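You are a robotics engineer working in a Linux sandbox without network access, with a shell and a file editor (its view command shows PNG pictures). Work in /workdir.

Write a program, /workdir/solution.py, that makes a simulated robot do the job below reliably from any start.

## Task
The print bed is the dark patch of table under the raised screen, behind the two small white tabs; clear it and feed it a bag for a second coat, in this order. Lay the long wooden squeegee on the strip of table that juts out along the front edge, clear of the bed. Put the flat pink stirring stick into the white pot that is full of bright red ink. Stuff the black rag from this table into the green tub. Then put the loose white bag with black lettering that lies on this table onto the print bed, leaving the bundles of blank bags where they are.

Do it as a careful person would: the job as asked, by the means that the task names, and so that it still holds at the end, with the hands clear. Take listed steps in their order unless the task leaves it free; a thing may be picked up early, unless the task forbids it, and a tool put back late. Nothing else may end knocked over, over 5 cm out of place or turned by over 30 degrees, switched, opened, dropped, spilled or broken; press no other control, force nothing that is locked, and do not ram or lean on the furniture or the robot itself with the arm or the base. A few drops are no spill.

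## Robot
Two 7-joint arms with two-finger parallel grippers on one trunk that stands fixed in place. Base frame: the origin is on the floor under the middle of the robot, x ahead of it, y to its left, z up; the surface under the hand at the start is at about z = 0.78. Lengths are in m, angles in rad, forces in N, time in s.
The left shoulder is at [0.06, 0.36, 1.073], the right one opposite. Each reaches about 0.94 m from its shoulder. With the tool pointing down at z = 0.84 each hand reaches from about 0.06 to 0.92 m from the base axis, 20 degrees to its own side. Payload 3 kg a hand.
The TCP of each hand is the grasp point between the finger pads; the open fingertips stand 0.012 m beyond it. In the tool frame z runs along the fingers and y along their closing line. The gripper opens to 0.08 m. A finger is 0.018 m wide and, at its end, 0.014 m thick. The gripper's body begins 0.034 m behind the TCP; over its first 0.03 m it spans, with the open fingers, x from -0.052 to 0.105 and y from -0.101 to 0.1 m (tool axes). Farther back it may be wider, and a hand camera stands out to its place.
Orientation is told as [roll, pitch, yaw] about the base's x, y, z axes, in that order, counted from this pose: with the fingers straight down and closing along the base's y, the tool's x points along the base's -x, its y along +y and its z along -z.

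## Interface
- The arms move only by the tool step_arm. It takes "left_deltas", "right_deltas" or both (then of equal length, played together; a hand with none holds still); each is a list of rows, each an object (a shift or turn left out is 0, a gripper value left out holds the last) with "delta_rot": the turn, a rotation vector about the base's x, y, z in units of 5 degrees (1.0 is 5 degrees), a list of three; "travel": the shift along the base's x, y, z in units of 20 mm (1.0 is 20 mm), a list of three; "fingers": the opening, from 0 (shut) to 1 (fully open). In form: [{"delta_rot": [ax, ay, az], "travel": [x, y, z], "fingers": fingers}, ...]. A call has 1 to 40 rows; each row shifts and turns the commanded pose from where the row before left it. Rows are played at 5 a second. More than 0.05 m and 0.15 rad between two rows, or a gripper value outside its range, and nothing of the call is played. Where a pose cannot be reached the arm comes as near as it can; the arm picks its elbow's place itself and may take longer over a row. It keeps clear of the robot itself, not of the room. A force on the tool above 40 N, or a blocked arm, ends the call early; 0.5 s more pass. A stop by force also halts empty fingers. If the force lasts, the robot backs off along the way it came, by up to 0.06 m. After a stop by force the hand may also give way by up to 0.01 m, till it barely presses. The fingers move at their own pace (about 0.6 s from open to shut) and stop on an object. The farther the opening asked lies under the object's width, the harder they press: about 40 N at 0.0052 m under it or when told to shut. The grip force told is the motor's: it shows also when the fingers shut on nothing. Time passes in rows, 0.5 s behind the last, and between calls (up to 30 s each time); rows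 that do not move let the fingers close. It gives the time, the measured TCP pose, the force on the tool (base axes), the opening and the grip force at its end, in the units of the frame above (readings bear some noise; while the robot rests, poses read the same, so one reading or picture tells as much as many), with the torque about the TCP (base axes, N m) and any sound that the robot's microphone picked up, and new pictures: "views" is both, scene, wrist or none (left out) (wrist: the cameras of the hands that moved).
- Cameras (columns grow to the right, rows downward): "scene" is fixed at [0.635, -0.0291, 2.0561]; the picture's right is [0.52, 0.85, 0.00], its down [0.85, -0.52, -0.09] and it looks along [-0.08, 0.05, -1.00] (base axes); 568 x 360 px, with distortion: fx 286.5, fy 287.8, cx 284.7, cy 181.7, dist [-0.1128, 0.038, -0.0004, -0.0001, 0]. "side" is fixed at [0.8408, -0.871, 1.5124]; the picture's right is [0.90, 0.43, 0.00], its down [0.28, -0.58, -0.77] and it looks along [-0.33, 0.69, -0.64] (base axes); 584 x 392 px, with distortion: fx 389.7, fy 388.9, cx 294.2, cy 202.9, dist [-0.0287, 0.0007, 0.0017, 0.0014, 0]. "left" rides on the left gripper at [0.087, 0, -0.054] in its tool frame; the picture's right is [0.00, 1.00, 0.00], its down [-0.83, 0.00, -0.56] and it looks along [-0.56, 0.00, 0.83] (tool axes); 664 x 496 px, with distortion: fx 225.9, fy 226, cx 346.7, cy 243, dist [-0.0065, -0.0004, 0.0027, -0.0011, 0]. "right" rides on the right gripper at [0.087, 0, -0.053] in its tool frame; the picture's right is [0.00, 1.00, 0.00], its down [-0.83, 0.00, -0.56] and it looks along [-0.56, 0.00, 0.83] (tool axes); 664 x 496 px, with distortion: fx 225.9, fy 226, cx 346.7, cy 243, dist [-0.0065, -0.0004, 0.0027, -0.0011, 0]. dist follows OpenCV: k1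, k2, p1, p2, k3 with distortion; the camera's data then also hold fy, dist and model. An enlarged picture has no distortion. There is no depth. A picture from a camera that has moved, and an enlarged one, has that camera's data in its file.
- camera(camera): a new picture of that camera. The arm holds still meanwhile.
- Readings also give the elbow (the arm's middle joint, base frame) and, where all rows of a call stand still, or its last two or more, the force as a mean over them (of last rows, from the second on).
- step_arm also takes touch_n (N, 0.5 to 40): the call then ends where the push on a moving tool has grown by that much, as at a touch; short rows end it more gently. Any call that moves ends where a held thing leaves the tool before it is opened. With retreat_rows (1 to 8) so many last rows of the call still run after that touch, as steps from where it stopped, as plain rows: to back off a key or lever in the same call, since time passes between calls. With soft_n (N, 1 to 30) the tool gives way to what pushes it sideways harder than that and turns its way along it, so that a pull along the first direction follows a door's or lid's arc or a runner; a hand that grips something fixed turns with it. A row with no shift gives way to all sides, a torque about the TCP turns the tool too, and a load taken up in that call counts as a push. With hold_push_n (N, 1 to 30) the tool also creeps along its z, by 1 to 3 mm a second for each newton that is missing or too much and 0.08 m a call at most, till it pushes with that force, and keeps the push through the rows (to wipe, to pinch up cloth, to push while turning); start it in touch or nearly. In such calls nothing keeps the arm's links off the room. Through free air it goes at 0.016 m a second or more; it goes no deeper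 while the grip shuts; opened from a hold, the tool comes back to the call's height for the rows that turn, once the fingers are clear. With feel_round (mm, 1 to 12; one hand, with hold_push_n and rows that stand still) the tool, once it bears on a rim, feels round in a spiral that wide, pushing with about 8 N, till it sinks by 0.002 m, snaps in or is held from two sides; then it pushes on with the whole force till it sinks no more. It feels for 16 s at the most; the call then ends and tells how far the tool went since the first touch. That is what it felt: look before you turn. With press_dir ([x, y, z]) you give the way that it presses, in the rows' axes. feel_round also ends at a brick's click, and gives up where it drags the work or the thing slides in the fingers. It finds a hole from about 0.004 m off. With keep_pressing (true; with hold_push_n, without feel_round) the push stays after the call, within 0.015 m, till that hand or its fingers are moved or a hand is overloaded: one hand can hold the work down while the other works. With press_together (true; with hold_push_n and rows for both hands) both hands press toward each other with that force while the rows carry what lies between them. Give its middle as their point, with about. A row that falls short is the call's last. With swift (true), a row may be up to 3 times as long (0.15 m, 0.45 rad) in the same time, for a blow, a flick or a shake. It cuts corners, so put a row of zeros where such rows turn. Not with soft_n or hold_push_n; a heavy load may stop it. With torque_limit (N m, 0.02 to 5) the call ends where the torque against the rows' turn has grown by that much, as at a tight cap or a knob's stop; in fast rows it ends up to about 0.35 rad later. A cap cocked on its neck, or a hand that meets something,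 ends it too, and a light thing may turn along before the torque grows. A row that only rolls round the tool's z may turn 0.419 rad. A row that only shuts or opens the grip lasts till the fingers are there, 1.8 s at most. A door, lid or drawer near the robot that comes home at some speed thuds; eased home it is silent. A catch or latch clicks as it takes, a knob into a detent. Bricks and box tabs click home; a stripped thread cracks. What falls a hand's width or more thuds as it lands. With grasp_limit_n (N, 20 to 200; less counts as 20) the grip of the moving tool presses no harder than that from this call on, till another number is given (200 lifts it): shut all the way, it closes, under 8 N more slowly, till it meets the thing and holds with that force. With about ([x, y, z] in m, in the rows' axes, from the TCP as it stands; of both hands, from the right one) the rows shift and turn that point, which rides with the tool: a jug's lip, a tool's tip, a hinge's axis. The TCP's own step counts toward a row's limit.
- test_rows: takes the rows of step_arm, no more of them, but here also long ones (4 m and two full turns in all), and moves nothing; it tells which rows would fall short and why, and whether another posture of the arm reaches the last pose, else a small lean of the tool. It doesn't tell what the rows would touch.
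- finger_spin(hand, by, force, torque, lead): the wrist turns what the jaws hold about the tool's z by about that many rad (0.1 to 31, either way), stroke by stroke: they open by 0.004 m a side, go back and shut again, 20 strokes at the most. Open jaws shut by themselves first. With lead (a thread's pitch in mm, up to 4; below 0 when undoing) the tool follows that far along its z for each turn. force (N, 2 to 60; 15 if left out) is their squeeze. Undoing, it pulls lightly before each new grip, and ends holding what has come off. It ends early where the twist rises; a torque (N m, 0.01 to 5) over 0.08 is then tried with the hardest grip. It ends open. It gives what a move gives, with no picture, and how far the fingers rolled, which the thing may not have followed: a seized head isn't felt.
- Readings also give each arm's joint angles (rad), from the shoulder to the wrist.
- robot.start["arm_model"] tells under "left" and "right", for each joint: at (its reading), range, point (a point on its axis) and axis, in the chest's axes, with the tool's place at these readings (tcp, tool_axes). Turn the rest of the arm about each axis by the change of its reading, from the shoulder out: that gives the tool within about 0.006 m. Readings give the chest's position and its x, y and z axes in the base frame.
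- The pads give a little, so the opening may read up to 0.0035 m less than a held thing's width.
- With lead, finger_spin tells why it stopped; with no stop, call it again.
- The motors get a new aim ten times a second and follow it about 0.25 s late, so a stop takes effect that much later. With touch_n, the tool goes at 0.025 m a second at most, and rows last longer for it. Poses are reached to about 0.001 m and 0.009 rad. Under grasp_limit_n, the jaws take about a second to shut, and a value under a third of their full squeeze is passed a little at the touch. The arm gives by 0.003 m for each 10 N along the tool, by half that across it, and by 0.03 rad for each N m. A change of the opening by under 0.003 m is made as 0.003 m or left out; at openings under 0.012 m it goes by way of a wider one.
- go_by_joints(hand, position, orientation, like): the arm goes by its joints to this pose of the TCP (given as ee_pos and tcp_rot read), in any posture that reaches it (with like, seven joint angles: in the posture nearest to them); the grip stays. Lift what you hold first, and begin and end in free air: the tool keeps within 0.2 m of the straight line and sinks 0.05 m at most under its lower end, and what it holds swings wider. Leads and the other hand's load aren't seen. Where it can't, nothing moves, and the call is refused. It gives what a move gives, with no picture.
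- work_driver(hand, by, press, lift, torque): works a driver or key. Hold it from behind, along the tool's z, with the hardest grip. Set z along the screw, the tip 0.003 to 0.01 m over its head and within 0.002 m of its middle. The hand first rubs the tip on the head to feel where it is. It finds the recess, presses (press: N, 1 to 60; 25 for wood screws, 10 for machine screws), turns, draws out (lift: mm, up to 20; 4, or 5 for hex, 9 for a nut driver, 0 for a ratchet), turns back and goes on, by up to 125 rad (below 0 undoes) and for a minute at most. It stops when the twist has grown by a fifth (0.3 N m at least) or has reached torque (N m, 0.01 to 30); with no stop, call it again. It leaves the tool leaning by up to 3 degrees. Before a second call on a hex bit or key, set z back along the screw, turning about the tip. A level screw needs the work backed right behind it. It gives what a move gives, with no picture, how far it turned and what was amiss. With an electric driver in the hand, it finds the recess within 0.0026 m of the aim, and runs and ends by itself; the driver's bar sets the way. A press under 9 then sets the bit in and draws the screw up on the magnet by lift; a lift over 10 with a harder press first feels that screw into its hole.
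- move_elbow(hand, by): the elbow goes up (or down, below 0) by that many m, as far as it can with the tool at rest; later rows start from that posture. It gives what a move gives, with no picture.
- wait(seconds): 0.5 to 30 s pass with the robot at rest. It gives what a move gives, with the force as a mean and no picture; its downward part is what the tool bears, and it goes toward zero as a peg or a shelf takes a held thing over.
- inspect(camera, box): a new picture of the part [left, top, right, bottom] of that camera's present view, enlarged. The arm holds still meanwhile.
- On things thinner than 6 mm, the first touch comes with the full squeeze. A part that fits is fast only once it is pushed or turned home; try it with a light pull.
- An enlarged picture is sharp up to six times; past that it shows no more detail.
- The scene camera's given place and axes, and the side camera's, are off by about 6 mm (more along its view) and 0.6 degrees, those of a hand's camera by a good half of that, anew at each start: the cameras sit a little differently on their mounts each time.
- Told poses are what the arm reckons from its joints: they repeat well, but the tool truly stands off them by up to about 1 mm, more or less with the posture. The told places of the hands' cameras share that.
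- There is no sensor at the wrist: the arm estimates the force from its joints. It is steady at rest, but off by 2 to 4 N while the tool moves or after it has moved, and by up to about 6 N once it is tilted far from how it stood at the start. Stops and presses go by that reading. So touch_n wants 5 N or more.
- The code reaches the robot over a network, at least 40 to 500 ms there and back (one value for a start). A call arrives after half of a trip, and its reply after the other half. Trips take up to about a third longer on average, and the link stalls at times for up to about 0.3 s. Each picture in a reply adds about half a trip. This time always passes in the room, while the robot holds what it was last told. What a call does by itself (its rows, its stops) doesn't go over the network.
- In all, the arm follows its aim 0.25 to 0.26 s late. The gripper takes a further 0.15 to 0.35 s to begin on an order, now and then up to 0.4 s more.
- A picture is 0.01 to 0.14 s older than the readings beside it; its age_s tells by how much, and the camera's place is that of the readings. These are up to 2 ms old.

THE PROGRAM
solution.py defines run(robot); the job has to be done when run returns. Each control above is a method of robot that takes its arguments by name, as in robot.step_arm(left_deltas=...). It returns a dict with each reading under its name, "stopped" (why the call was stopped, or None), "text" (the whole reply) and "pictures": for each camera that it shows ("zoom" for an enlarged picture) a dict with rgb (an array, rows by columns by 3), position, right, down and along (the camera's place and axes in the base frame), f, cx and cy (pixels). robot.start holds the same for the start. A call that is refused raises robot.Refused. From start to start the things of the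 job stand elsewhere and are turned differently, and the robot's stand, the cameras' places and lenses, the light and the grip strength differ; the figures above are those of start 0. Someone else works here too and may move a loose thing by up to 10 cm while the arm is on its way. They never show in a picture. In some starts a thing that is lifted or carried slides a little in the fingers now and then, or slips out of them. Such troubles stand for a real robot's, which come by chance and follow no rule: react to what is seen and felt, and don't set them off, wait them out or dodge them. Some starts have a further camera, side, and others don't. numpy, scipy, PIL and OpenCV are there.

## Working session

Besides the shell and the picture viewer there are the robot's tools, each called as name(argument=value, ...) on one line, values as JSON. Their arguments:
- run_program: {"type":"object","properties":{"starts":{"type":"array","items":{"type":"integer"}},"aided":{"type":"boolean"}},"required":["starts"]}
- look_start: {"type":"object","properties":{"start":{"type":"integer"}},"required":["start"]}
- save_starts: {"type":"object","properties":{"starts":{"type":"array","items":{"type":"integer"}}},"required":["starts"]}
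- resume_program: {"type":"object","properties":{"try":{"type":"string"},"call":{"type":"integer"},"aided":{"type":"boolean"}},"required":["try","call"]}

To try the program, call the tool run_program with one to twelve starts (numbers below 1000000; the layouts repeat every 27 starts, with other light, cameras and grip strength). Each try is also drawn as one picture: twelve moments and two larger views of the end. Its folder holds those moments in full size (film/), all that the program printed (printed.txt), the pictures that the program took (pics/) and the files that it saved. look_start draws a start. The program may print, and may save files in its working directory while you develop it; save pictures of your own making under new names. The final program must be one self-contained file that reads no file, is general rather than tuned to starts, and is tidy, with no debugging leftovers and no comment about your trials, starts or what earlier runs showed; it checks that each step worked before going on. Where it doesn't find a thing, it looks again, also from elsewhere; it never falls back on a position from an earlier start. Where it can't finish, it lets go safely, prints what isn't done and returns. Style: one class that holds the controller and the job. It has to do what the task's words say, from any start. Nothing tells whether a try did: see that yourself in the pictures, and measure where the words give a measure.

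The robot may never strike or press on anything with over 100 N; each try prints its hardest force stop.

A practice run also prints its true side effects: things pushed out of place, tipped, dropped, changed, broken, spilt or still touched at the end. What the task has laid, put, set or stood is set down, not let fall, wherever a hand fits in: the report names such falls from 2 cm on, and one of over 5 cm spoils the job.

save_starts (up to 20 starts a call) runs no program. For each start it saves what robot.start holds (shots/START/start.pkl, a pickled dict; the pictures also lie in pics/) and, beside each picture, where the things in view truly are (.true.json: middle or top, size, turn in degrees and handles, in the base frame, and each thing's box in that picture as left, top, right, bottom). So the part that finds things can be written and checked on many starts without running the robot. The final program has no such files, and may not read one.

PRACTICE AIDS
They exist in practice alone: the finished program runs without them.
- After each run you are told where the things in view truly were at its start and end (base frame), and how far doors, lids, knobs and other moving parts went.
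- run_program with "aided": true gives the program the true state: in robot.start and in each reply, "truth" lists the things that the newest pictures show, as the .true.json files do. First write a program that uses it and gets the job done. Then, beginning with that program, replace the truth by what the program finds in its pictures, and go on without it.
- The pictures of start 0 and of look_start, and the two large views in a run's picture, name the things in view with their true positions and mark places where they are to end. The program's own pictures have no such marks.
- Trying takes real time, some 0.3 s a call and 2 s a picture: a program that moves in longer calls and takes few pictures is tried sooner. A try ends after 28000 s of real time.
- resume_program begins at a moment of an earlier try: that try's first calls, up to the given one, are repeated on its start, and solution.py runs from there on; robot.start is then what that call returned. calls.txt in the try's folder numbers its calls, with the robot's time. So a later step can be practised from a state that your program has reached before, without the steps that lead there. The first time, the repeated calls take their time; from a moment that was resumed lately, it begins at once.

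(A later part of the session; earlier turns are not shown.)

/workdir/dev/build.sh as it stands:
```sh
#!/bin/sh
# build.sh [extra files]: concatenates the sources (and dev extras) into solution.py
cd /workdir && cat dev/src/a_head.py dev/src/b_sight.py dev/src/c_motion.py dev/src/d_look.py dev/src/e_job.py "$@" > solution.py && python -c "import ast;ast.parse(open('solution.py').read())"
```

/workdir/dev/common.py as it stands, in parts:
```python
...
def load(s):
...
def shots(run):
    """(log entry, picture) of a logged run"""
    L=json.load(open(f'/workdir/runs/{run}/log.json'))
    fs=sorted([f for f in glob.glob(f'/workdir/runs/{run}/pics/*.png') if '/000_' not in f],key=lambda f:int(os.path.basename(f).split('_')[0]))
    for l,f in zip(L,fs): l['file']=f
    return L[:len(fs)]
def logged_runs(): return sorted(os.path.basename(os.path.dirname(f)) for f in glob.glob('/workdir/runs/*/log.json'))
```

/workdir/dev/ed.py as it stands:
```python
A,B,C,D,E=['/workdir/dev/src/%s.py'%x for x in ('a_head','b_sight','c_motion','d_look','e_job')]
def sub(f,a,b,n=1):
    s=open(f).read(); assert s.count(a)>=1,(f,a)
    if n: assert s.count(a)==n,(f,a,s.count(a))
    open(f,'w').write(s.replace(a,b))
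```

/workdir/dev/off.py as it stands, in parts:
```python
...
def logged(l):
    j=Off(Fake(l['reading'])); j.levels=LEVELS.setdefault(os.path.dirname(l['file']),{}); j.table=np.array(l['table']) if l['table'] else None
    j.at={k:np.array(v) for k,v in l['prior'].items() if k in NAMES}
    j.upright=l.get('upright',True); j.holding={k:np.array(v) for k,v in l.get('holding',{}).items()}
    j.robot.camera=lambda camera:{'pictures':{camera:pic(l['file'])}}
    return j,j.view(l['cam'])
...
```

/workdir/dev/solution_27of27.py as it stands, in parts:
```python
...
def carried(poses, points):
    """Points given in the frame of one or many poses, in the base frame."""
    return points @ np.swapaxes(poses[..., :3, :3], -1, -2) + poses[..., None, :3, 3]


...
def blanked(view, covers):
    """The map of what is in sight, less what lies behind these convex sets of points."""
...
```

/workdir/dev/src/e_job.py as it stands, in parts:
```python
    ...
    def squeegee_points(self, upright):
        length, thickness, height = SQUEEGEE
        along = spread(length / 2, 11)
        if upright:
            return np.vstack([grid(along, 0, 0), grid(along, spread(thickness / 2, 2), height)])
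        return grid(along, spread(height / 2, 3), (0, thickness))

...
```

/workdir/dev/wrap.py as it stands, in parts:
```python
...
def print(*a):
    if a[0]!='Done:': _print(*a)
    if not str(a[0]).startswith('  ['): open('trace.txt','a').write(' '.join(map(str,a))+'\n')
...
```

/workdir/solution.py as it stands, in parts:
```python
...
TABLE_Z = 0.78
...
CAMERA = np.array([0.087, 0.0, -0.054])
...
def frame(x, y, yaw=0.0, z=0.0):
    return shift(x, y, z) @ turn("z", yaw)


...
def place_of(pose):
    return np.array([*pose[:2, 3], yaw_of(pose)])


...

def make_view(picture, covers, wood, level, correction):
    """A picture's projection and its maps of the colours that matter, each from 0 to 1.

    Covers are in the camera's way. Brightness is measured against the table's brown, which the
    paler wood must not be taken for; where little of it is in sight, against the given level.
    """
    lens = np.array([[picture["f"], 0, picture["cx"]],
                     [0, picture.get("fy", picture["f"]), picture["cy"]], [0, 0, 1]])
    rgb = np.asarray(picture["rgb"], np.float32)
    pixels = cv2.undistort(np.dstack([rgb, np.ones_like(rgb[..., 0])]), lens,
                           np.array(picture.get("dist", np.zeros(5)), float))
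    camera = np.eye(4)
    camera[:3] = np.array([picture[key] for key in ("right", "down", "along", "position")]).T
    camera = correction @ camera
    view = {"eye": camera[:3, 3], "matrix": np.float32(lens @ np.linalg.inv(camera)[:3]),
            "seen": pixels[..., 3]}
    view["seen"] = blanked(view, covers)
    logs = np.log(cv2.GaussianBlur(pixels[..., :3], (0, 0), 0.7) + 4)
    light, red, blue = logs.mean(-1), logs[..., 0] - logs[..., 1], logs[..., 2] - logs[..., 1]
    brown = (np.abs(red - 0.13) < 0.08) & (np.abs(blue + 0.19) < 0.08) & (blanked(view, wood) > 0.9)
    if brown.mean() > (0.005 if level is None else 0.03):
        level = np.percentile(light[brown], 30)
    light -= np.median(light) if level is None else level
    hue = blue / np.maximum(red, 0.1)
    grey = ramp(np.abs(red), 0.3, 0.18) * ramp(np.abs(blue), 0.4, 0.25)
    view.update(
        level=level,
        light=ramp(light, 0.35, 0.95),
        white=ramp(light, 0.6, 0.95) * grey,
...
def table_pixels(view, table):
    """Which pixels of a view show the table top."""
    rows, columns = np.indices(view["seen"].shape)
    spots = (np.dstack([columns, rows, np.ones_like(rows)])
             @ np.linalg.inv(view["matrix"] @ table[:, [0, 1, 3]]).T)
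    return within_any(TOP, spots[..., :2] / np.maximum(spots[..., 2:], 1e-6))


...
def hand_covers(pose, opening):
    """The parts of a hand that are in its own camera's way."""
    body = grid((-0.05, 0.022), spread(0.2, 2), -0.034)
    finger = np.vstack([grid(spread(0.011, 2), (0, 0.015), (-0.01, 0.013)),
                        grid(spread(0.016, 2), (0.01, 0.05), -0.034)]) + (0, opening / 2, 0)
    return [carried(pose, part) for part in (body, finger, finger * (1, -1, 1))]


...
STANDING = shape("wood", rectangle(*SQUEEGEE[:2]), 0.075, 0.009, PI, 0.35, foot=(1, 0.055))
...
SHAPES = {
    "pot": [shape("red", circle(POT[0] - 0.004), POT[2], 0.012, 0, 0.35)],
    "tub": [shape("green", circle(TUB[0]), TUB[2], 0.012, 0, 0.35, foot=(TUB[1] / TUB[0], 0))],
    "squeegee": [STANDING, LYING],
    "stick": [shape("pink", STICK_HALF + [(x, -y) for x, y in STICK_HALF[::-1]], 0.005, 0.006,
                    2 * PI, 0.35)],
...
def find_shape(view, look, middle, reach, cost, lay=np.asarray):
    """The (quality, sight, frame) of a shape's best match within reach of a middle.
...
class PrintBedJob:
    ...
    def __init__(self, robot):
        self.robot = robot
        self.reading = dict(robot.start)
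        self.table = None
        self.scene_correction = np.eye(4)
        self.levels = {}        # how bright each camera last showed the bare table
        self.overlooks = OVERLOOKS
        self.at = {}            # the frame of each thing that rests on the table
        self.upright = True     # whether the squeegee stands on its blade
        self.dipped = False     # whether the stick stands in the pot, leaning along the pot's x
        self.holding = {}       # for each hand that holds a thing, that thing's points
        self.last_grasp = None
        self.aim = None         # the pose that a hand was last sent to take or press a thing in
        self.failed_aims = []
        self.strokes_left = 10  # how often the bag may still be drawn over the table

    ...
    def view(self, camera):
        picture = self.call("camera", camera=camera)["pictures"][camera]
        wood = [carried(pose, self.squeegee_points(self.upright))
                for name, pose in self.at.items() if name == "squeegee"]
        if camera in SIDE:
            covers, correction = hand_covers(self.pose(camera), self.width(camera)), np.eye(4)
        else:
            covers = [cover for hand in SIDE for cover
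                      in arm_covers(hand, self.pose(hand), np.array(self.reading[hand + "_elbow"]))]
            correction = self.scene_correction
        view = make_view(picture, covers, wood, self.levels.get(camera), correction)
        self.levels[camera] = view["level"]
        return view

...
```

View /workdir/runs/041_start304/film.png

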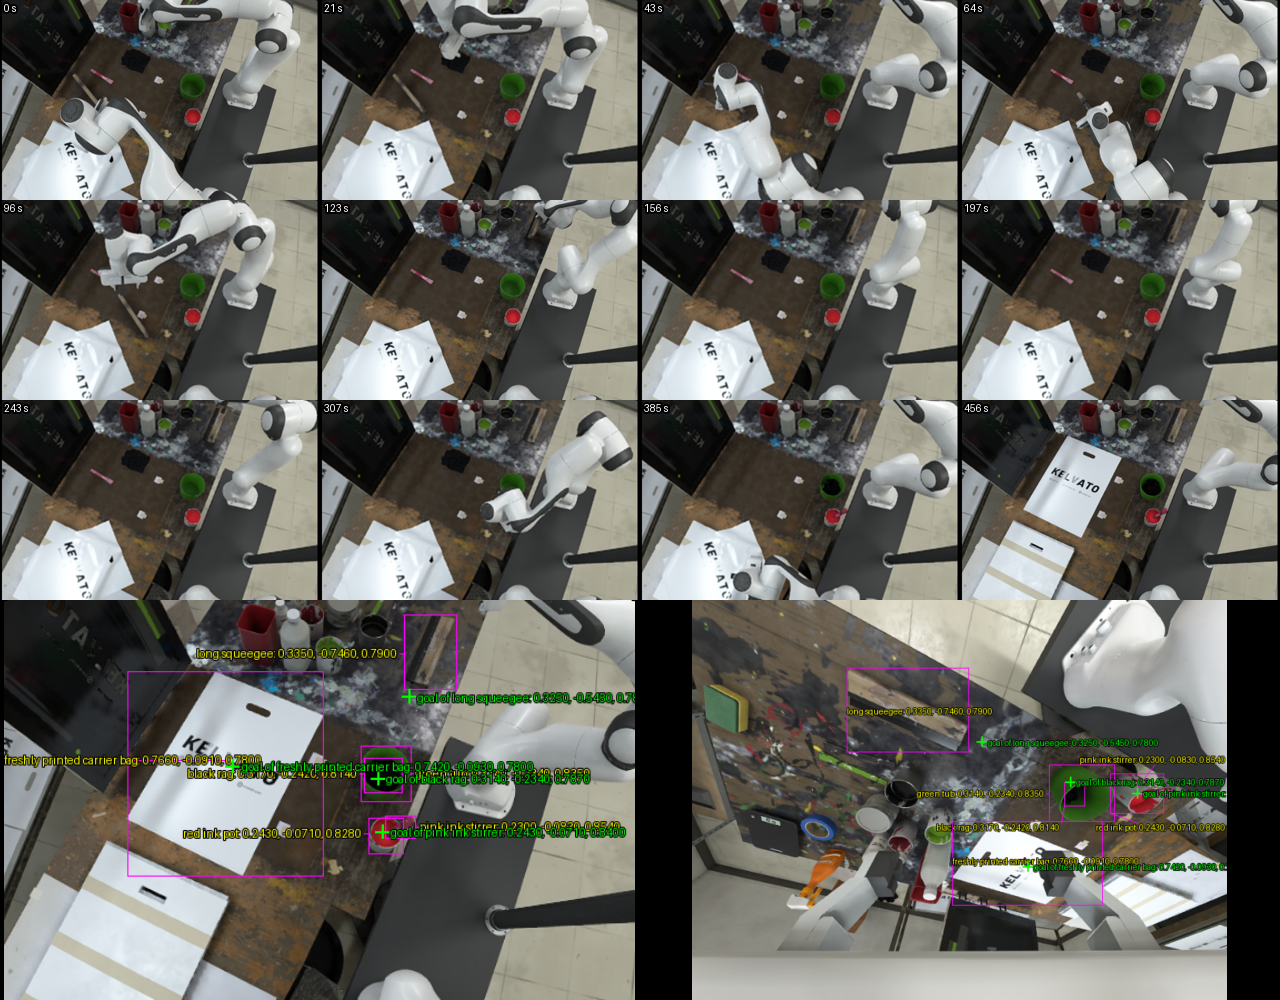

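```bash
cd /workdir; cat runs/041_start304/printed.txt; awk '{printf "%s:%s:%s%s ", $1,$2,substr($4,1,4), (NF>4? "["$0"]":"")}' runs/041_start304/calls.txt | fold -w 220; echo; python3 - <<'E'
import numpy as np
D={300:((.338,-.797,90),(.325,-.545,-90),(.296,-.135),(.311,-.124),(.383,-.501),(.386,-.498),(.762,-.094),(.742,-.093)),
301:((.407,-.156,90),(.375,-.595,-90),(.275,.06),(.288,.072),(.484,-.442),(.481,-.44),(.797,-.14),(.792,-.143)),
302:((.372,-.191,90),(.375,-.595,-90),(.452,.063),(.469,.07),(.403,-.536),(.399,-.518),(.811,-.143),(.792,-.143)),
303:((.318,-.596,94),(.325,-.645,-90),(.359,-.075),(.374,-.065),(.339,-.317),(.34,-.297),(.742,-.19),(.742,-.193)),
304:((.335,-.746,-89),(.325,-.545,-90),(.23,-.083),(.243,-.071),(.317,-.242),(.314,-.234),(.766,-.091),(.742,-.093)),
305:((.365,-.315,-90),(.375,-.595,-90),(.34,-.062),(.354,-.073),(.316,-.619),(.322,-.618),(.795,-.142),(.792,-.143)),
306:((.295,-.589,-89),(.325,-.545,-90),(.395,-.006),(.411,.003),(.297,-.271),(.298,-.28),(.748,-.098),(.742,-.093)),
307:((.682,-.064,135),(.757,-.155,-45),(.304,.343),(.322,.343),(.465,.118),(.463,.117),(.751,.461),(.732,.459)),
308:((.29,-.23,-91),(.325,-.545,-90),(.418,-.021),(.433,-.03),(.427,-.481),(.423,-.492),(.751,-.095),(.742,-.093)),
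322:((.29,-.391,-91),(.325,-.345,-90),(.269,.155),(.285,.146),(.396,-.101),(.394,-.098),(.752,.097),(.742,.107)),
323:((.38,-.274,-90),(.425,-.595,-90),(.5,-.074),(.518,-.069),(.479,-.535),(.479,-.533),(.843,-.142),(.842,-.143)),
324:((.278,-.58,-92),(.325,-.545,-90),(.303,-.075),(.319,-.066),(.456,-.382),(.449,-.369),(.751,-.116),(.742,-.093))}
d=lambda a,b: np.hypot(a[0]-b[0],a[1]-b[1])
R=lambda deg:(lambda a:np.array([[np.cos(a),np.sin(a)],[-np.sin(a),np.cos(a)]]))(np.radians(deg))
for s,(q,st,k,p,r,t,b,bed) in D.items():
    c=(np.array([(i*.1475,j*.041) for i in(-1,1) for j in(-1,1)])@R(q[2])+q[:2]-np.array(st[:2]))@R(-st[2])
    print(s,'squeegee margin %.3f | stick-pot %.3f | rag-tub %.3f | bag-bed %.3f'%(min((.12-abs(c[:,1])).min(),(.695-abs(c[:,0])).min()),d(k,p),d(r,t),d(b,bed)))
E
```

```text
Done: finding the things
Done: laying the squeegee on the front strip
Done: putting the stick into the red ink
Done: stuffing the rag into the green tub
Done: putting the bag onto the print bed
Done: checking that all has stayed in place
1:4.1:step 2:7.9:step 3:8.2:came 4:8.8:came 5:9.5:came 6:15.4:step 7:15.7:came 8:21.4:step 9:21.8:came 10:26.1:step 11:26.5:came 12:31.9:step 13:34.7:go_b 14:36.8:go_b 15:37.2:test 16:37.7:test 17:43.2:step 18:45.4:go_b 
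19:45.8:came 20:47.5:test 21:49.6:step 22:50.0:came 23:52.1:step 24:56.6:step 25:58.6:step 26:60.2:step 27:63.2:step 28:63.7:came 29:68.5:step 30:70.1:step 31:71.1:step 32:74.8:step 33:77.6:step 34:78.1:test 35:80.0:step
 36:80.3:came 37:89.9:step 38:90.2:test 39:90.6:test 40:95.7:step 41:97.8:go_b 42:98.2:came 43:101.4:step 44:101.7:came 45:103.7:step 46:108.4:step 47:110.2:step 48:111.7:step 49:117.2:step 50:122.3:step 51:122.7:came 52
:127.2:step 53:128.5:step 54:129.5:step 55:132.9:step 56:135.5:step 57:137.5:go_b 58:137.9:test 59:139.0:go_b 60:142.3:step 61:143.4:go_b 62:143.8:came 63:145.9:go_b 64:146.4:test 65:147.6:go_b 66:148.0:test 67:149.1:go_
b 68:156.4:step 69:156.8:came 70:158.3:test 71:160.4:step 72:160.8:came 73:162.6:step 74:167.0:step 75:168.6:step 76:171.1:step 77:172.8:step 78:174.3:step 79:175.5:step 80:175.9:came 81:180.7:step 82:182.1:step 83:183.2
:step 84:185.7:step 85:188.4:step 86:188.9:test 87:191.2:step 88:191.6:came 89:193.1:test 90:193.6:test 91:196.8:step 92:197.2:came 93:198.9:test 94:202.2:step 95:202.6:came 96:203.8:test 97:204.2:test 98:206.9:step 99:2
09.4:go_b 100:209.8:came 101:210.9:test 102:215.0:step 103:215.3:came 104:217.2:step 105:221.4:step 106:223.3:step 107:226.0:step 108:227.6:step 109:229.0:step 110:230.1:step 111:230.5:came 112:235.3:step 113:236.7:step 
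114:237.8:step 115:240.1:step 116:242.8:step 117:244.7:go_b 118:245.0:test 119:247.7:step 120:248.1:came 121:251.9:test 122:252.3:test 123:258.6:step 124:264.9:step 125:267.4:go_b 126:267.7:came 127:269.7:step 128:270.0:
came 129:271.6:step 130:275.4:step 131:277.0:step 132:278.1:step 133:280.3:step 134:282.0:step 135:282.4:test 136:283.0:test 137:288.1:step 138:288.5:came 139:290.4:step 140:295.4:step 141:300.5:step 142:300.9:came 143:3
02.1:step 144:304.8:step 145:306.5:step 146:306.9:came 147:308.6:step 148:312.7:go_b 149:313.0:test 150:313.5:test 151:318.4:step 152:320.1:go_b 153:320.4:came 154:322.2:step 155:322.6:came 156:324.1:step 157:329.0:step 
158:330.5:step 159:333.6:step 160:334.8:step 161:336.9:step 162:337.4:test 163:337.8:test 164:341.5:step 165:341.8:came 166:343.4:step 167:350.7:step 168:351.8:step 169:354.7:step 170:356.5:step 171:357.0:test 172:358.7:
step 173:359.1:came 174:364.4:step 175:367.5:go_b 176:367.8:test 177:368.3:test 178:374.0:step 179:374.3:came 180:385.2:step 181:385.6:came 182:388.3:step 183:393.6:step 184:395.1:step 185:400.7:step 186:402.2:step 187:4
08.1:step 188:408.6:test 189:409.0:test 190:415.4:step 191:417.8:go_b 192:418.2:came 193:424.3:step 194:424.7:came 195:427.7:step 196:433.2:step 197:434.7:step 198:441.8:step 199:443.5:step 200:444.0:test 201:448.1:step 
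202:448.5:came 203:455.8:step 204:456.1:came 
300 squeegee margin 0.066 | stick-pot 0.019 | rag-tub 0.004 | bag-bed 0.020
301 squeegee margin 0.047 | stick-pot 0.018 | rag-tub 0.004 | bag-bed 0.006
302 squeegee margin 0.076 | stick-pot 0.018 | rag-tub 0.018 | bag-bed 0.019
303 squeegee margin 0.062 | stick-pot 0.018 | rag-tub 0.020 | bag-bed 0.003
304 squeegee margin 0.066 | stick-pot 0.018 | rag-tub 0.009 | bag-bed 0.024
305 squeegee margin 0.069 | stick-pot 0.018 | rag-tub 0.006 | bag-bed 0.003
306 squeegee margin 0.046 | stick-pot 0.018 | rag-tub 0.009 | bag-bed 0.008
307 squeegee margin 0.068 | stick-pot 0.018 | rag-tub 0.002 | bag-bed 0.019
308 squeegee margin 0.041 | stick-pot 0.017 | rag-tub 0.012 | bag-bed 0.009
322 squeegee margin 0.041 | stick-pot 0.018 | rag-tub 0.004 | bag-bed 0.014
323 squeegee margin 0.034 | stick-pot 0.019 | rag-tub 0.002 | bag-bed 0.001
324 squeegee margin 0.027 | stick-pot 0.018 | rag-tub 0.015 | bag-bed 0.025
```

```bash
cd /workdir && ls runs/041_start304/pics | grep png | tr '\n' ' '; echo; grep -n camera runs/041_start304/calls.txt | awk '{printf "%s ",$1}'; cat dev/mont.py
```

```text
000_left.png 000_right.png 000_scene.png 000_side.png 004_scene.png 005_left.png 006_right.png 009_right.png 012_right.png 014_right.png 026_left.png 030_left.png 038_scene.png 048_left.png 056_right.png 059_right.png 068_scene.png 081_right.png 090_right.png 093_right.png 102_scene.png 111_right.png 116_right.png 119_right.png 125_right.png 128_right.png 137_scene.png 147_right.png 154_right.png 156_right.png 167_right.png 172_right.png 177_right.png 184_right.png 186_right.png 198_right.png 206_right.png 213_left.png 216_left.png 228_right.png 230_right.png 239_right.png 241_scene.png 
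3:3 4:4 5:5 7:7 9:9 11:11 19:19 22:22 28:28 36:36 42:42 44:44 51:51 62:62 69:69 72:72 80:80 88:88 92:92 95:95 100:100 103:103 111:111 120:120 126:126 128:128 138:138 142:142 146:146 153:153 155:155 165:165 173:173 179:179 181:181 192:192 194:194 202:202 204:204 import sys,cv2,numpy as np,glob
# mont.py out cols width files...
out,cols,w=sys.argv[1],int(sys.argv[2]),int(sys.argv[3])
ims=[]
for f in sys.argv[4:]:
    im=cv2.imread(f); im=cv2.resize(im,(w,int(im.shape[0]*w/im.shape[1])),interpolation=cv2.INTER_AREA if w<im.shape[1] else cv2.INTER_CUBIC)
    cv2.putText(im,'/'.join(f.split('/')[-3:]).replace('/pics','').replace('.png',''),(3,12),0,0.4,(0,255,255),1)
    ims.append(im)
h=max(i.shape[0] for i in ims)
ims=[np.pad(i,((0,h-i.shape[0]),(0,0),(0,0))) for i in ims]
while len(ims)%cols: ims.append(np.zeros_like(ims[0]))
cv2.imwrite(out,np.vstack([np.hstack(ims[i:i+cols]) for i in range(0,len(ims),cols)]))
```

```bash
cd /workdir && P=runs/041_start304/pics; python3 dev/mont.py out/m.png 3 520 $P/081_right.png $P/090_right.png $P/093_right.png $P/111_right.png $P/116_right.png $P/119_right.png $P/125_right.png $P/128_right.png $P/147_right.png; cat > dev/r304.py <<'E'
import sys, json, glob, numpy as np
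from PIL import Image
sys.path.insert(0,'/workdir')
from solution import *
d='/workdir/runs/041_start304/pics/'
def pic(n):
    j=json.load(open(d+n+'.json')); j['rgb']=np.array(Image.open(d+n+'.png').convert('RGB')); return j
def hand_pose(p):
    C=np.array([p['right'],p['down'],p['along']]).T
    T=np.array([[0,1,0],[-.83,0,-.56],[-.56,0,.83]]).T; T=T/np.linalg.norm(T,axis=0)
    R=C@np.linalg.inv(T); P=np.eye(4); P[:3,:3]=R; P[:3,3]=np.array(p['position'])-R@CAMERA; return P
table=frame(.742,-.093,0,TABLE_Z)
lev=None
for n in '056 059 081 090 093 111 116 119 125 128 147'.split():
    p=pic(n+'_right'); P=hand_pose(p)
    v=make_view(p,hand_covers(P,.08),[],lev,np.eye(4)); lev=v['level']
    vv={**v,'wood':np.float32(v['wood']*table_pixels(v,table))}
    out=[]
    for look in SHAPES['squeegee']:
        val,sight,pose=find_shape(vv,look,np.array([.33,-.66,.78]),.25,lambda m: np.zeros(len(m)))
        out.append((look is STANDING,round(float(val),2),round(float(sight),2),None if pose is None else (place_of(pose)*(1,1,180/np.pi)).round(3).tolist()))
    print(n,P[:3,3].round(3),round(float(lev),2),out)
E
python3 dev/r304.py
```

```text
056 [ 0.586 -0.012  1.095] 3.94 [(True, 0.0, 0.0, None), (False, 0.0, 0.0, None)]
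059 [0.55  0.052 0.927] 3.9 [(True, 0.07, 0.03, [0.57, -0.489, 90.937]), (False, 0.0, 0.0, None)]
081 [ 0.269 -0.783  1.026] 3.9 [(True, 0.41, 0.43, [0.586, -0.797, 74.529]), (False, 0.35, 1.0, [0.339, -0.792, 89.503])]
090 [ 0.331 -0.943  1.026] 3.9 [(True, 0.43, 0.29, [0.567, -0.906, 75.588]), (False, 0.5, 0.44, [0.345, -0.744, 89.152])]
093 [ 0.337 -0.742  0.881] 3.9 [(True, 0.49, 0.47, [0.317, -0.863, 84.613]), (False, 0.46, 0.75, [0.342, -0.745, 89.891])]
111 [ 0.369 -0.681  1.095] 3.9 [(True, 0.39, 1.0, [0.369, -0.879, 10.762]), (False, 0.4, 1.0, [0.337, -0.787, 89.485])]
116 [ 0.322 -0.962  1.026] 3.9 [(True, 0.52, 0.32, [0.301, -0.759, 95.381]), (False, 0.3, 0.63, [0.235, -0.759, -99.908])]
119 [ 0.303 -0.758  0.926] 3.9 [(True, 0.48, 0.62, [0.312, -0.822, 90.566]), (False, 0.45, 0.78, [0.335, -0.748, 89.405])]
125 [ 0.38  -0.781  1.026] 4.37 [(True, 0.37, 1.0, [0.317, -0.731, 90.265]), (False, 0.52, 0.98, [0.337, -0.745, 89.806])]
128 [ 0.329 -0.746  0.882] 4.37 [(True, 0.49, 0.53, [0.319, -0.652, 90.817]), (False, 0.42, 0.75, [0.334, -0.746, 89.765])]
147 [ 0.266 -0.785  1.025] 4.37 [(True, 0.32, 1.0, [0.312, -0.723, 90.284]), (False, 0.43, 1.0, [0.334, -0.748, 89.95])]
```

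View /workdir/out/m.png

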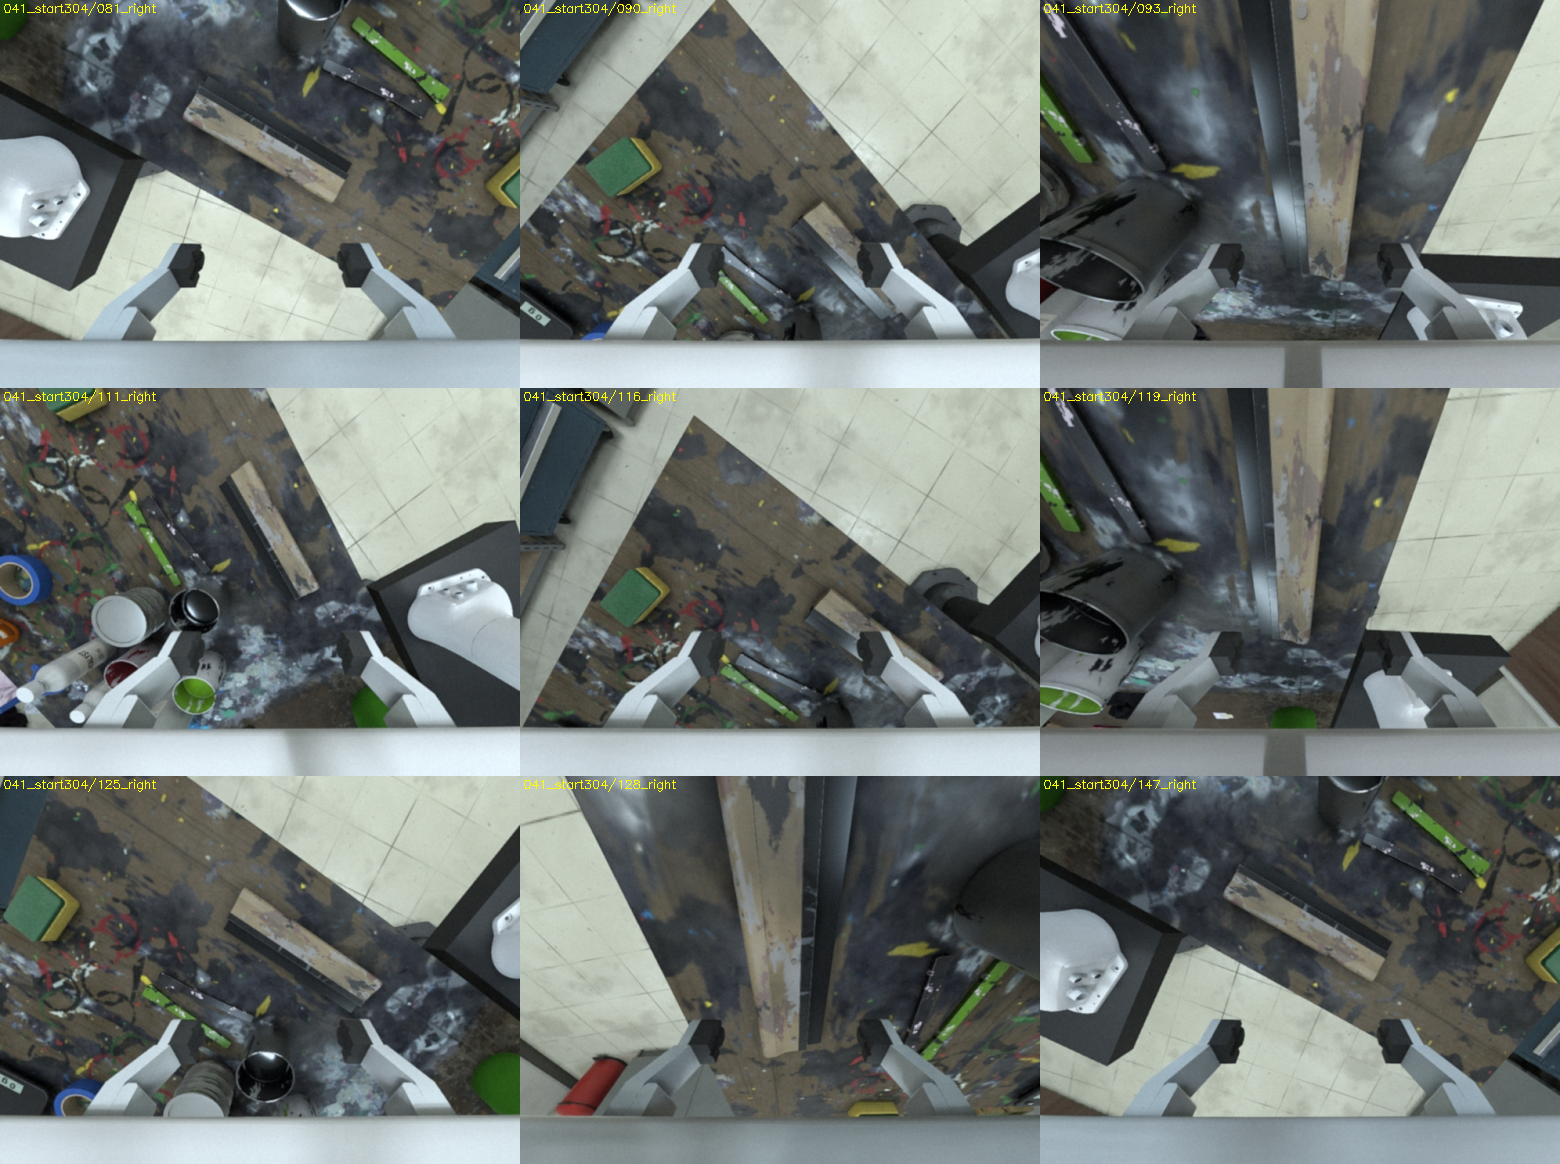

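```bash
cd /workdir; ls dev; cat > dev/r304b.py <<'E'
exec(open('/workdir/dev/r304.py').read().split("lev=None")[0])
def cues(p):
    lens=np.array([[p['f'],0,p['cx']],[0,p['fy'],p['cy']],[0,0,1]])
    px=cv2.undistort(np.float32(p['rgb']),lens,np.array(p['dist'],float))
    logs=np.log(cv2.GaussianBlur(px,(0,0),.7)+4)
    return logs.mean(-1),logs[...,0]-logs[...,1],logs[...,2]-logs[...,1]
for n in '009 012 056 059 081 090 093 111 116 125 147'.split():
    p=pic(n+'_right'); P=hand_pose(p)
    v=make_view(p,hand_covers(P,.08),[],None,np.eye(4))
    L,r,b=cues(p); t=table_pixels(v,table)&(v['seen']>.9)
    brown=(abs(r-.13)<.08)&(abs(b+.19)<.08)&(v['seen']>.9)
    warm=t&(r-b>.2)&(r-b<.45)&(r<.25)&(r>-.03)
    print(n,'brown %.3f'%brown.mean(),'L30 %.2f'%np.percentile(L[brown],30),'| warm %.3f'%warm.mean(),'L',np.percentile(L[warm],(10,30,50,90)).round(2),'r',np.percentile(r[warm],(10,50,90)).round(3),'b',np.percentile(b[warm],(10,50,90)).round(3),'gripper L %.2f'%np.median(L[450:480,200:300]), 'median %.2f'%np.median(L))
E
python3 dev/r304b.py
```

```text
b1.py
b2.py
base.py
build.sh
build_aided.sh
bx.sh
common.py
e1.py
e2.py
e3.py
e4.py
e5.py
e6.py
e7.py
ed.py
j1.py
j2.py
kin.py
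l1.py
l2.py
l3.py
l4.py
l5.py
mk.py
mont.py
off.py
p1.py
p2.py
p3.py
p4.py
p5.py
p6.py
p7.py
r223.py
r304.py
s1.py
shim.py
show.py
solution_27of27.py
src
src_27of27
t1.py
t10.py
t11.py
t12.py
t13.py
t2.py
t3.py
t4.py
t5.py
t6.py
t7.py
t8.py
t9.py
v1.py
v2.py
v3.py
v4.py
vc.py
wrap.py
x1.py
x2.py
x3.py
x4.py
x5.py
x6.py
x7.py
x8.py
x9.py
xbag.py
xfalse.py
xshift.py
009 brown 0.104 L30 4.06 | warm 0.095 L [3.88 4.05 4.14 4.57] r [0.051 0.081 0.138] b [-0.255 -0.182 -0.143] gripper L 4.92 median 4.46
012 brown 0.106 L30 4.06 | warm 0.097 L [3.88 4.05 4.14 4.56] r [0.051 0.08  0.137] b [-0.254 -0.182 -0.143] gripper L 4.91 median 4.45
056 brown 0.174 L30 3.94 | warm 0.174 L [3.77 3.94 4.06 4.56] r [0.057 0.093 0.148] b [-0.271 -0.205 -0.148] gripper L 5.18 median 4.22
059 brown 0.276 L30 3.90 | warm 0.269 L [3.72 3.89 3.98 4.53] r [0.061 0.097 0.148] b [-0.257 -0.194 -0.146] gripper L 4.72 median 4.25
081 brown 0.020 L30 4.45 | warm 0.027 L [4.14 4.4  4.46 4.6 ] r [0.033 0.051 0.08 ] b [-0.207 -0.168 -0.145] gripper L 5.15 median 4.58
090 brown 0.024 L30 4.37 | warm 0.029 L [4.25 4.34 4.39 4.53] r [0.035 0.052 0.074] b [-0.209 -0.168 -0.147] gripper L 5.45 median 4.74
093 brown 0.008 L30 4.55 | warm 0.008 L [3.96 4.3  4.76 4.96] r [0.006 0.046 0.061] b [-0.237 -0.169 -0.152] gripper L 5.04 median 4.50
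111 brown 0.024 L30 4.36 | warm 0.034 L [4.2  4.33 4.39 4.5 ] r [0.033 0.053 0.1  ] b [-0.219 -0.172 -0.143] gripper L 5.45 median 4.60
116 brown 0.020 L30 4.30 | warm 0.022 L [4.16 4.27 4.34 4.47] r [0.034 0.053 0.075] b [-0.21  -0.168 -0.146] gripper L 5.39 median 4.75
125 brown 0.033 L30 4.37 | warm 0.035 L [4.2  4.33 4.38 4.51] r [0.036 0.053 0.076] b [-0.21  -0.168 -0.146] gripper L 5.42 median 4.49
147 brown 0.022 L30 4.30 | warm 0.030 L [3.99 4.26 4.32 4.46] r [0.033 0.051 0.076] b [-0.206 -0.168 -0.146] gripper L 5.01 median 4.44
```

```bash
cd /workdir && cat dev/l5.py; echo ------; cat dev/off.py; echo -----; cat dev/wrap.py | head -50; ls runs | sed 's/_start.*//' | uniq -c | awk '{printf "%s:%s ",$2,$1}'
```

```text
from off import *
for run in logged_runs():
    if run[:3] not in ('026','028'): continue
    out=[]
    for i,l in enumerate(shots(run)):
        j,v=logged(l); p=pic(l['file'])
        K=np.array([[p['f'],0,p['cx']],[0,p.get('fy',p['f']),p['cy']],[0,0,1]]); im=cv2.undistort(np.float32(p['rgb']),K,np.array(p['dist'],float))
        logs=np.log(cv2.GaussianBlur(im,(0,0),.7)+4); light,red,blue=logs.mean(-1),logs[...,0]-logs[...,1],logs[...,2]-logs[...,1]
        wood=[carried(j.at['squeegee'],j.squeegee_points(j.upright))] if 'squeegee' in j.at else []
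        brown=(np.abs(red-.13)<.08)&(np.abs(blue+.19)<.08)&(blanked(v,wood)>.9)
        if brown.mean()<.05: out.append('#%d%s %.3f'%(i+1,l['cam'][0],brown.mean()))
    print(run,*out)
------
import sys,time,json,os; sys.path.insert(0,'/workdir/dev')
from common import *
for f in ('a_head','b_sight','c_motion','d_look','e_job'): exec(compile(open(f'/workdir/dev/src/{f}.py').read(),f,'exec')) if f in('a_head','b_sight') else None
exec(compile(''.join(open(f'/workdir/dev/src/{f}.py').read() for f in ('c_motion','d_look','e_job')),'cls','exec'))
NAMES={'squeegee':'long squeegee','stick':'pink ink stirrer','rag':'black rag','pot':'red ink pot','tub':'green tub','bag':'freshly printed carrier bag'}
def true_frame(x,name,tab):
    if name=='bag':
        C=np.array(x['own_corners']); m=(C[1]+C[2])/2; u=(C[0]+C[3])/2-m; c=C.mean(0)
        return frame(c[0],c[1],np.arctan2(u[1],u[0]),TABLE_Z)
    if name=='rag': return frame(*x['centre'][:2],yaw_of(tab),TABLE_Z)
    return frame(*x['centre'][:2],x['yaw']*DEG if name in('squeegee','stick') else 0,TABLE_Z)
class Fake:
    class Refused(Exception): pass
    def __init__(s,start): s.start=start
    def test_rows(s,**a): return {'text':'ok'}
class Off(PrintBedJob):
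    """teleporting robot for planner tests"""
    def put(s,hand,pose):
        s.reading[hand+'_ee_pos']=pose[:3,3]; s.reading[hand+'_tcp_rot']=Rotation.from_matrix((pose@DOWN)[:3,:3]).as_euler('xyz')
    def unwind(s,hand): pass
    def play(s,hand,stops,*a,**k): s.put(hand,stops[-1]); return True
def layout(n):
    d,T=load(n); o,R=tframe(T); j=Off(Fake(d)); j.table=frame(*o,np.arctan2(R[1,0],R[0,0]),TABLE_Z)
    for k,v in NAMES.items(): j.at[k]=true_frame(T[v],k,j.table)
    j.upright=T[NAMES['squeegee']]['tilt']<45
    for h in SIDE: j.put(h,j.rest_pose(h))
    return j
LEVELS={}
def logged(l):
    j=Off(Fake(l['reading'])); j.levels=LEVELS.setdefault(os.path.dirname(l['file']),{}); j.table=np.array(l['table']) if l['table'] else None
    j.at={k:np.array(v) for k,v in l['prior'].items() if k in NAMES}
    j.upright=l.get('upright',True); j.holding={k:np.array(v) for k,v in l.get('holding',{}).items()}
    j.robot.camera=lambda camera:{'pictures':{camera:pic(l['file'])}}
    return j,j.view(l['cam'])
def truth(l,name):
    T=dict(l['all']); T.update({x['name']:x for x in l['truth']}); x=T[NAMES[name]]
    return true_frame(x,name,np.array(l['table'])),x
-----


import json, time, sys, traceback
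NAMES={'squeegee':'long squeegee','stick':'pink ink stirrer','rag':'black rag','pot':'red ink pot','tub':'green tub','bag':'freshly printed carrier bag'}
def _r(x,n=3): return np.round(x,n).tolist()
class Wrap(PrintBedJob):
    def __init__(s,robot):
        super().__init__(robot); s.log=[]; s.T={}; s.now={}; s.upd(); s.tt=time.time(); s.n=0; s.cpu=0; s.mark=time.process_time(); s.worst=0
    def upd(s):
        for x in s.reading.get('truth',[]) or []: s.T[x['name']]=x
    def say(s,*a):
        line='  [%d %.0fs %ds] '%(s.n,s.reading['t'],time.time()-s.tt)+' '.join(map(str,a))
        open('trace.txt','a').write(line+'\n')
        if any(k in line for k in ('STOP','FAILED','NOT SEEN','SOUND','BIG','thought','REFUSED')): print(line[:260])
    def call(s,control,**a):
        dt=time.process_time()-s.mark; s.cpu+=dt
        if dt>14: s.say('thought %.1fs before'%dt,control)
        try: r=super().call(control,**a)
        except Setback as e: s.say('REFUSED',e); raise
        finally: s.n+=1; s.mark=time.process_time()
        if control=='go_by_joints': s.say('joints',a['hand'],r[a['hand']+'_joint angles'])
        s.upd()
        if r.get('stopped') and 'as much as was asked' not in r['stopped']: s.say('STOP',r['stopped'][:160])
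        if control=='test_rows' and 'fall short' in r['text']: s.say('TEST',r['text'][:150])
        if control=='step_arm':
            for key in ('sound','thud','click','heard'):
                i=r['text'].find(key)
                if i>=0: s.say('SOUND',r['text'][max(0,i-20):i+100].replace('\n',' | ')); break
        if control=='camera':
            s.now={x['name']:x for x in r.get('truth',[]) or []}
            who=[f.name for f in traceback.extract_stack() if f.filename==traceback.extract_stack()[-1].filename][3:-1]
            s.log.append(dict(cam=a['camera'],what='/'.join(who),n=s.n,truth=r.get('truth',[]),all=dict(s.T),upright=bool(s.upright),holding={k:v.tolist() for k,v in s.holding.items()},reading={k:v for k,v in s.reading.items() if k.startswith(('left_','right_'))},prior={k:v.tolist() for k,v in s.at.items()},table=None if s.table is None else s.table.tolist()))
            json.dump(s.log,open('log.json','w'),default=lambda o:o.tolist())
            s.mark=time.process_time()
        return r
    def true(s,name):
        x=s.T.get(NAMES[name])
        if x is None: return None
        if name=='bag':
            C=np.array(x['own_corners']); m=(C[1]+C[2])/2; u=(C[0]+C[3])/2-m; c=C.mean(0)
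            return frame(c[0],c[1],np.arctan2(u[1],u[0]),TABLE_Z)
        return frame(*x['centre'][:2],x['yaw']*DEG if name in('squeegee','stick') else 0,TABLE_Z)
    def note(s,view,name,trust=0.0,tolerance=0.0):
        old=s.at.get(name); ok=super().note(view,name,trust,tolerance); new=s.at.get(name)
        if tolerance and new is old: return ok
        txt=''
        if ok:
            if old is not None: txt+=' moved %.3f %.0f'%(gap(old,new)[0],gap(old,new)[1]/DEG)+(' BIG' if gap(old,new)[0]>0.03 else '')
            t=s.true(name)
            if t is not None:
003:1 004:1 005:2 006:1 007:1 008:1 009:1 010:1 011:1 012:6 013:1 014:1 015:1 016:2 017:6 018:1 019:1 020:1 021:4 022:6 023:1 024:1 025:1 026:8 027:1 028:10 029:1 030:1 031:10 032:1 033:10 034:1 035:10 036:4 037:12 038:8 039:7 040:2 041:12 
```

```bash
cd /workdir/dev && cat > l6.py <<'E'
from off import *
import glob,pickle
def cues(p):
    K=np.array([[p['f'],0,p['cx']],[0,p.get('fy',p['f']),p['cy']],[0,0,1]]); im=cv2.undistort(np.float32(p['rgb']),K,np.array(p['dist'],float))
    logs=np.log(cv2.GaussianBlur(im,(0,0),.7)+4); return logs.mean(-1),logs[...,0]-logs[...,1],logs[...,2]-logs[...,1]
rows=[]
for run in logged_runs():
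    if run[:3] not in ('026','028','031','033','035'): continue
    for i,l in enumerate(shots(run)):
        if l['cam']=='scene' or not l['table']: continue
        j,v=logged(l); L,r,b=cues(pic(l['file']))
        wood=[carried(j.at['squeegee'],j.squeegee_points(j.upright))] if 'squeegee' in j.at else []
        ok=blanked(v,wood)>.9; t=table_pixels(v,j.table)
        old=(abs(r-.13)<.08)&(abs(b+.19)<.08)&ok
        new=(abs(r-.11)<.10)&(abs(b+.19)<.08)&ok&t
        f=lambda m:(float(m.mean()),float(np.percentile(L[m],30)) if m.any() else np.nan)
        rows.append(dict(run=run,i=i,cam=l['cam'],what=l['what'],used=float(v['level']),old=f(old),oldt=f(old&t),new=f(new),r=float(np.median(r[new])) if new.any() else 0,b=float(np.median(b[new])) if new.any() else 0))
pickle.dump(rows,open('/workdir/out/l6.pkl','wb'))
E
time python3 l6.py; python3 - <<'E'
import pickle,numpy as np
R=pickle.load(open('/workdir/out/l6.pkl','rb')); print(len(R))
o=[x for x in R if 'take_stock' in x['what'] and x['old'][0]>.05]
print('bed tint r',np.percentile([x['r'] for x in o],(0,5,50,95,100)).round(3),'b',np.percentile([x['b'] for x in o],(0,5,50,95,100)).round(3))
print('old<3%:',sum(x['old'][0]<.03 for x in R),'new<3%:',sum(x['new'][0]<.03 for x in R),'new<1.5%:',sum(x['new'][0]<.015 for x in R))
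for x in R:
    if abs(x['used']-x['new'][1])>.12 and x['new'][0]>.008: print(x['run'],x['i'],x['cam'][0],x['what'][-38:],'used %.2f'%x['used'],'old %.3f %.2f'%x['old'],'new %.3f %.2f'%x['new'],'r %.2f'%x['r'])
E
```

```text
1008
bed tint r [0.07  0.083 0.118 0.161 0.178] b [-0.222 -0.209 -0.179 -0.16  -0.154]
old<3%: 0 new<3%: 0 new<1.5%: 0
026_start43 25 l k/lower_into_pot/look_over/glance/view used 3.95 old 0.111 3.95 new 0.061 4.09 r 0.12
028_start50 11 r k/lower_into_pot/look_over/glance/view used 4.14 old 0.095 4.14 new 0.060 4.02 r 0.05
035_start120 7 r lay_squeegee/look_over/glance/view used 4.39 old 0.325 4.39 new 0.114 4.09 r 0.16
035_start120 8 r lay_squeegee/look_over/glance/view used 4.22 old 0.373 4.22 new 0.174 4.07 r 0.16
035_start120 16 r uff_rag/over_tub/look_over/glance/view used 4.95 old 0.203 4.95 new 0.039 4.04 r 0.15
035_start120 17 r uff_rag/over_tub/look_over/glance/view used 4.90 old 0.208 4.90 new 0.039 3.94 r 0.15
real	1m23.355s
user	1m22.683s
sys	0m5.171s
```

```bash
cd /workdir && cp solution.py dev/solution_041.py && cd dev && cat > /tmp/e2.py <<'E'
from ed import *
sub(B,'''def make_view(picture, covers, wood, level, correction):''','''def make_view(picture, covers, wood, level, correction, table):''')
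sub(B,'''    Covers are in the camera's way. Brightness is measured against the table's brown, which the
    paler wood must not be taken for; where little of it is in sight, against the given level.
''','''    Covers are in the camera's way. Brightness is measured against the table's brown, which the
    paler wood and floor must not be taken for; where little of it is in sight, against the given
    level. Till the table's frame is known, only its redder colour tells it from the floor.
''')
sub(B,'''    brown = (np.abs(red - 0.13) < 0.08) & (np.abs(blue + 0.19) < 0.08) & (blanked(view, wood) > 0.9)
''','''    brown = (np.abs(red - 0.11) < 0.1) & (np.abs(blue + 0.19) < 0.08) & (blanked(view, wood) > 0.9)
    brown &= red > 0.05 if table is None else table_pixels(view, table)
''')
sub(D,"self.levels.get(camera), correction)","self.levels.get(camera), correction, self.table)")
sub(D,'''        self.scene_correction = np.eye(4)
        views = ''','''        self.table, self.scene_correction = None, np.eye(4)
        views = ''')
E
PYTHONPATH=. python3 /tmp/e2.py && cd .. && dev/build.sh && diff dev/solution_041.py solution.py; awk 'length>100' solution.py
sed -i 's/\[\],lev,np.eye(4))/[carried(frame(.335,-.746,PI\/2,TABLE_Z),PrintBedJob.squeegee_points(None,False))],lev,np.eye(4),table)/' dev/r304.py && python3 dev/r304.py | tail -9
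```

```text
277c277
< def make_view(picture, covers, wood, level, correction):
---
> def make_view(picture, covers, wood, level, correction, table):
281c281,282
<     paler wood must not be taken for; where little of it is in sight, against the given level.
---
>     paler wood and floor must not be taken for; where little of it is in sight, against the given
>     level. Till the table's frame is known, only its redder colour tells it from the floor.
296c297,298
<     brown = (np.abs(red - 0.13) < 0.08) & (np.abs(blue + 0.19) < 0.08) & (blanked(view, wood) > 0.9)
---
>     brown = (np.abs(red - 0.11) < 0.1) & (np.abs(blue + 0.19) < 0.08) & (blanked(view, wood) > 0.9)
>     brown &= red > 0.05 if table is None else table_pixels(view, table)
861c863
<         view = make_view(picture, covers, wood, self.levels.get(camera), correction)
---
>         view = make_view(picture, covers, wood, self.levels.get(camera), correction, self.table)
1006c1008
<         self.scene_correction = np.eye(4)
---
>         self.table, self.scene_correction = None, np.eye(4)
081 [ 0.269 -0.783  1.026] 4.43 [(True, 0.36, 1.0, [0.318, -0.719, 90.035]), (False, 0.5, 1.0, [0.34, -0.743, 90.036])]
090 [ 0.331 -0.943  1.026] 4.42 [(True, 0.16, 0.5, [0.315, -0.812, 94.735]), (False, 0.48, 0.42, [0.345, -0.741, 88.89])]
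093 [ 0.337 -0.742  0.881] 4.52 [(True, 0.23, 0.5, [0.328, -0.852, 90.818]), (False, 0.19, 0.75, [0.342, -0.745, 90.019])]
111 [ 0.369 -0.681  1.095] 4.37 [(True, 0.39, 1.0, [0.317, -0.721, 90.597]), (False, 0.54, 1.0, [0.338, -0.744, 89.95])]
116 [ 0.322 -0.962  1.026] 4.38 [(True, 0.14, 0.46, [0.299, -0.815, 101.486]), (False, 0.16, 0.43, [0.295, -0.772, -84.748])]
119 [ 0.303 -0.758  0.926] 4.41 [(True, 0.4, 0.45, [0.313, -0.893, 90.485]), (False, 0.31, 0.81, [0.335, -0.744, 89.543])]
125 [ 0.38  -0.781  1.026] 4.4 [(True, 0.36, 1.0, [0.317, -0.731, 90.265]), (False, 0.5, 0.98, [0.337, -0.745, 89.806])]
128 [ 0.329 -0.746  0.882] 4.37 [(True, 0.5, 0.53, [0.319, -0.652, 90.817]), (False, 0.43, 0.75, [0.334, -0.746, 89.765])]
147 [ 0.266 -0.785  1.025] 4.29 [(True, 0.36, 1.0, [0.312, -0.723, 90.197]), (False, 0.52, 1.0, [0.334, -0.747, 90.244])]
```

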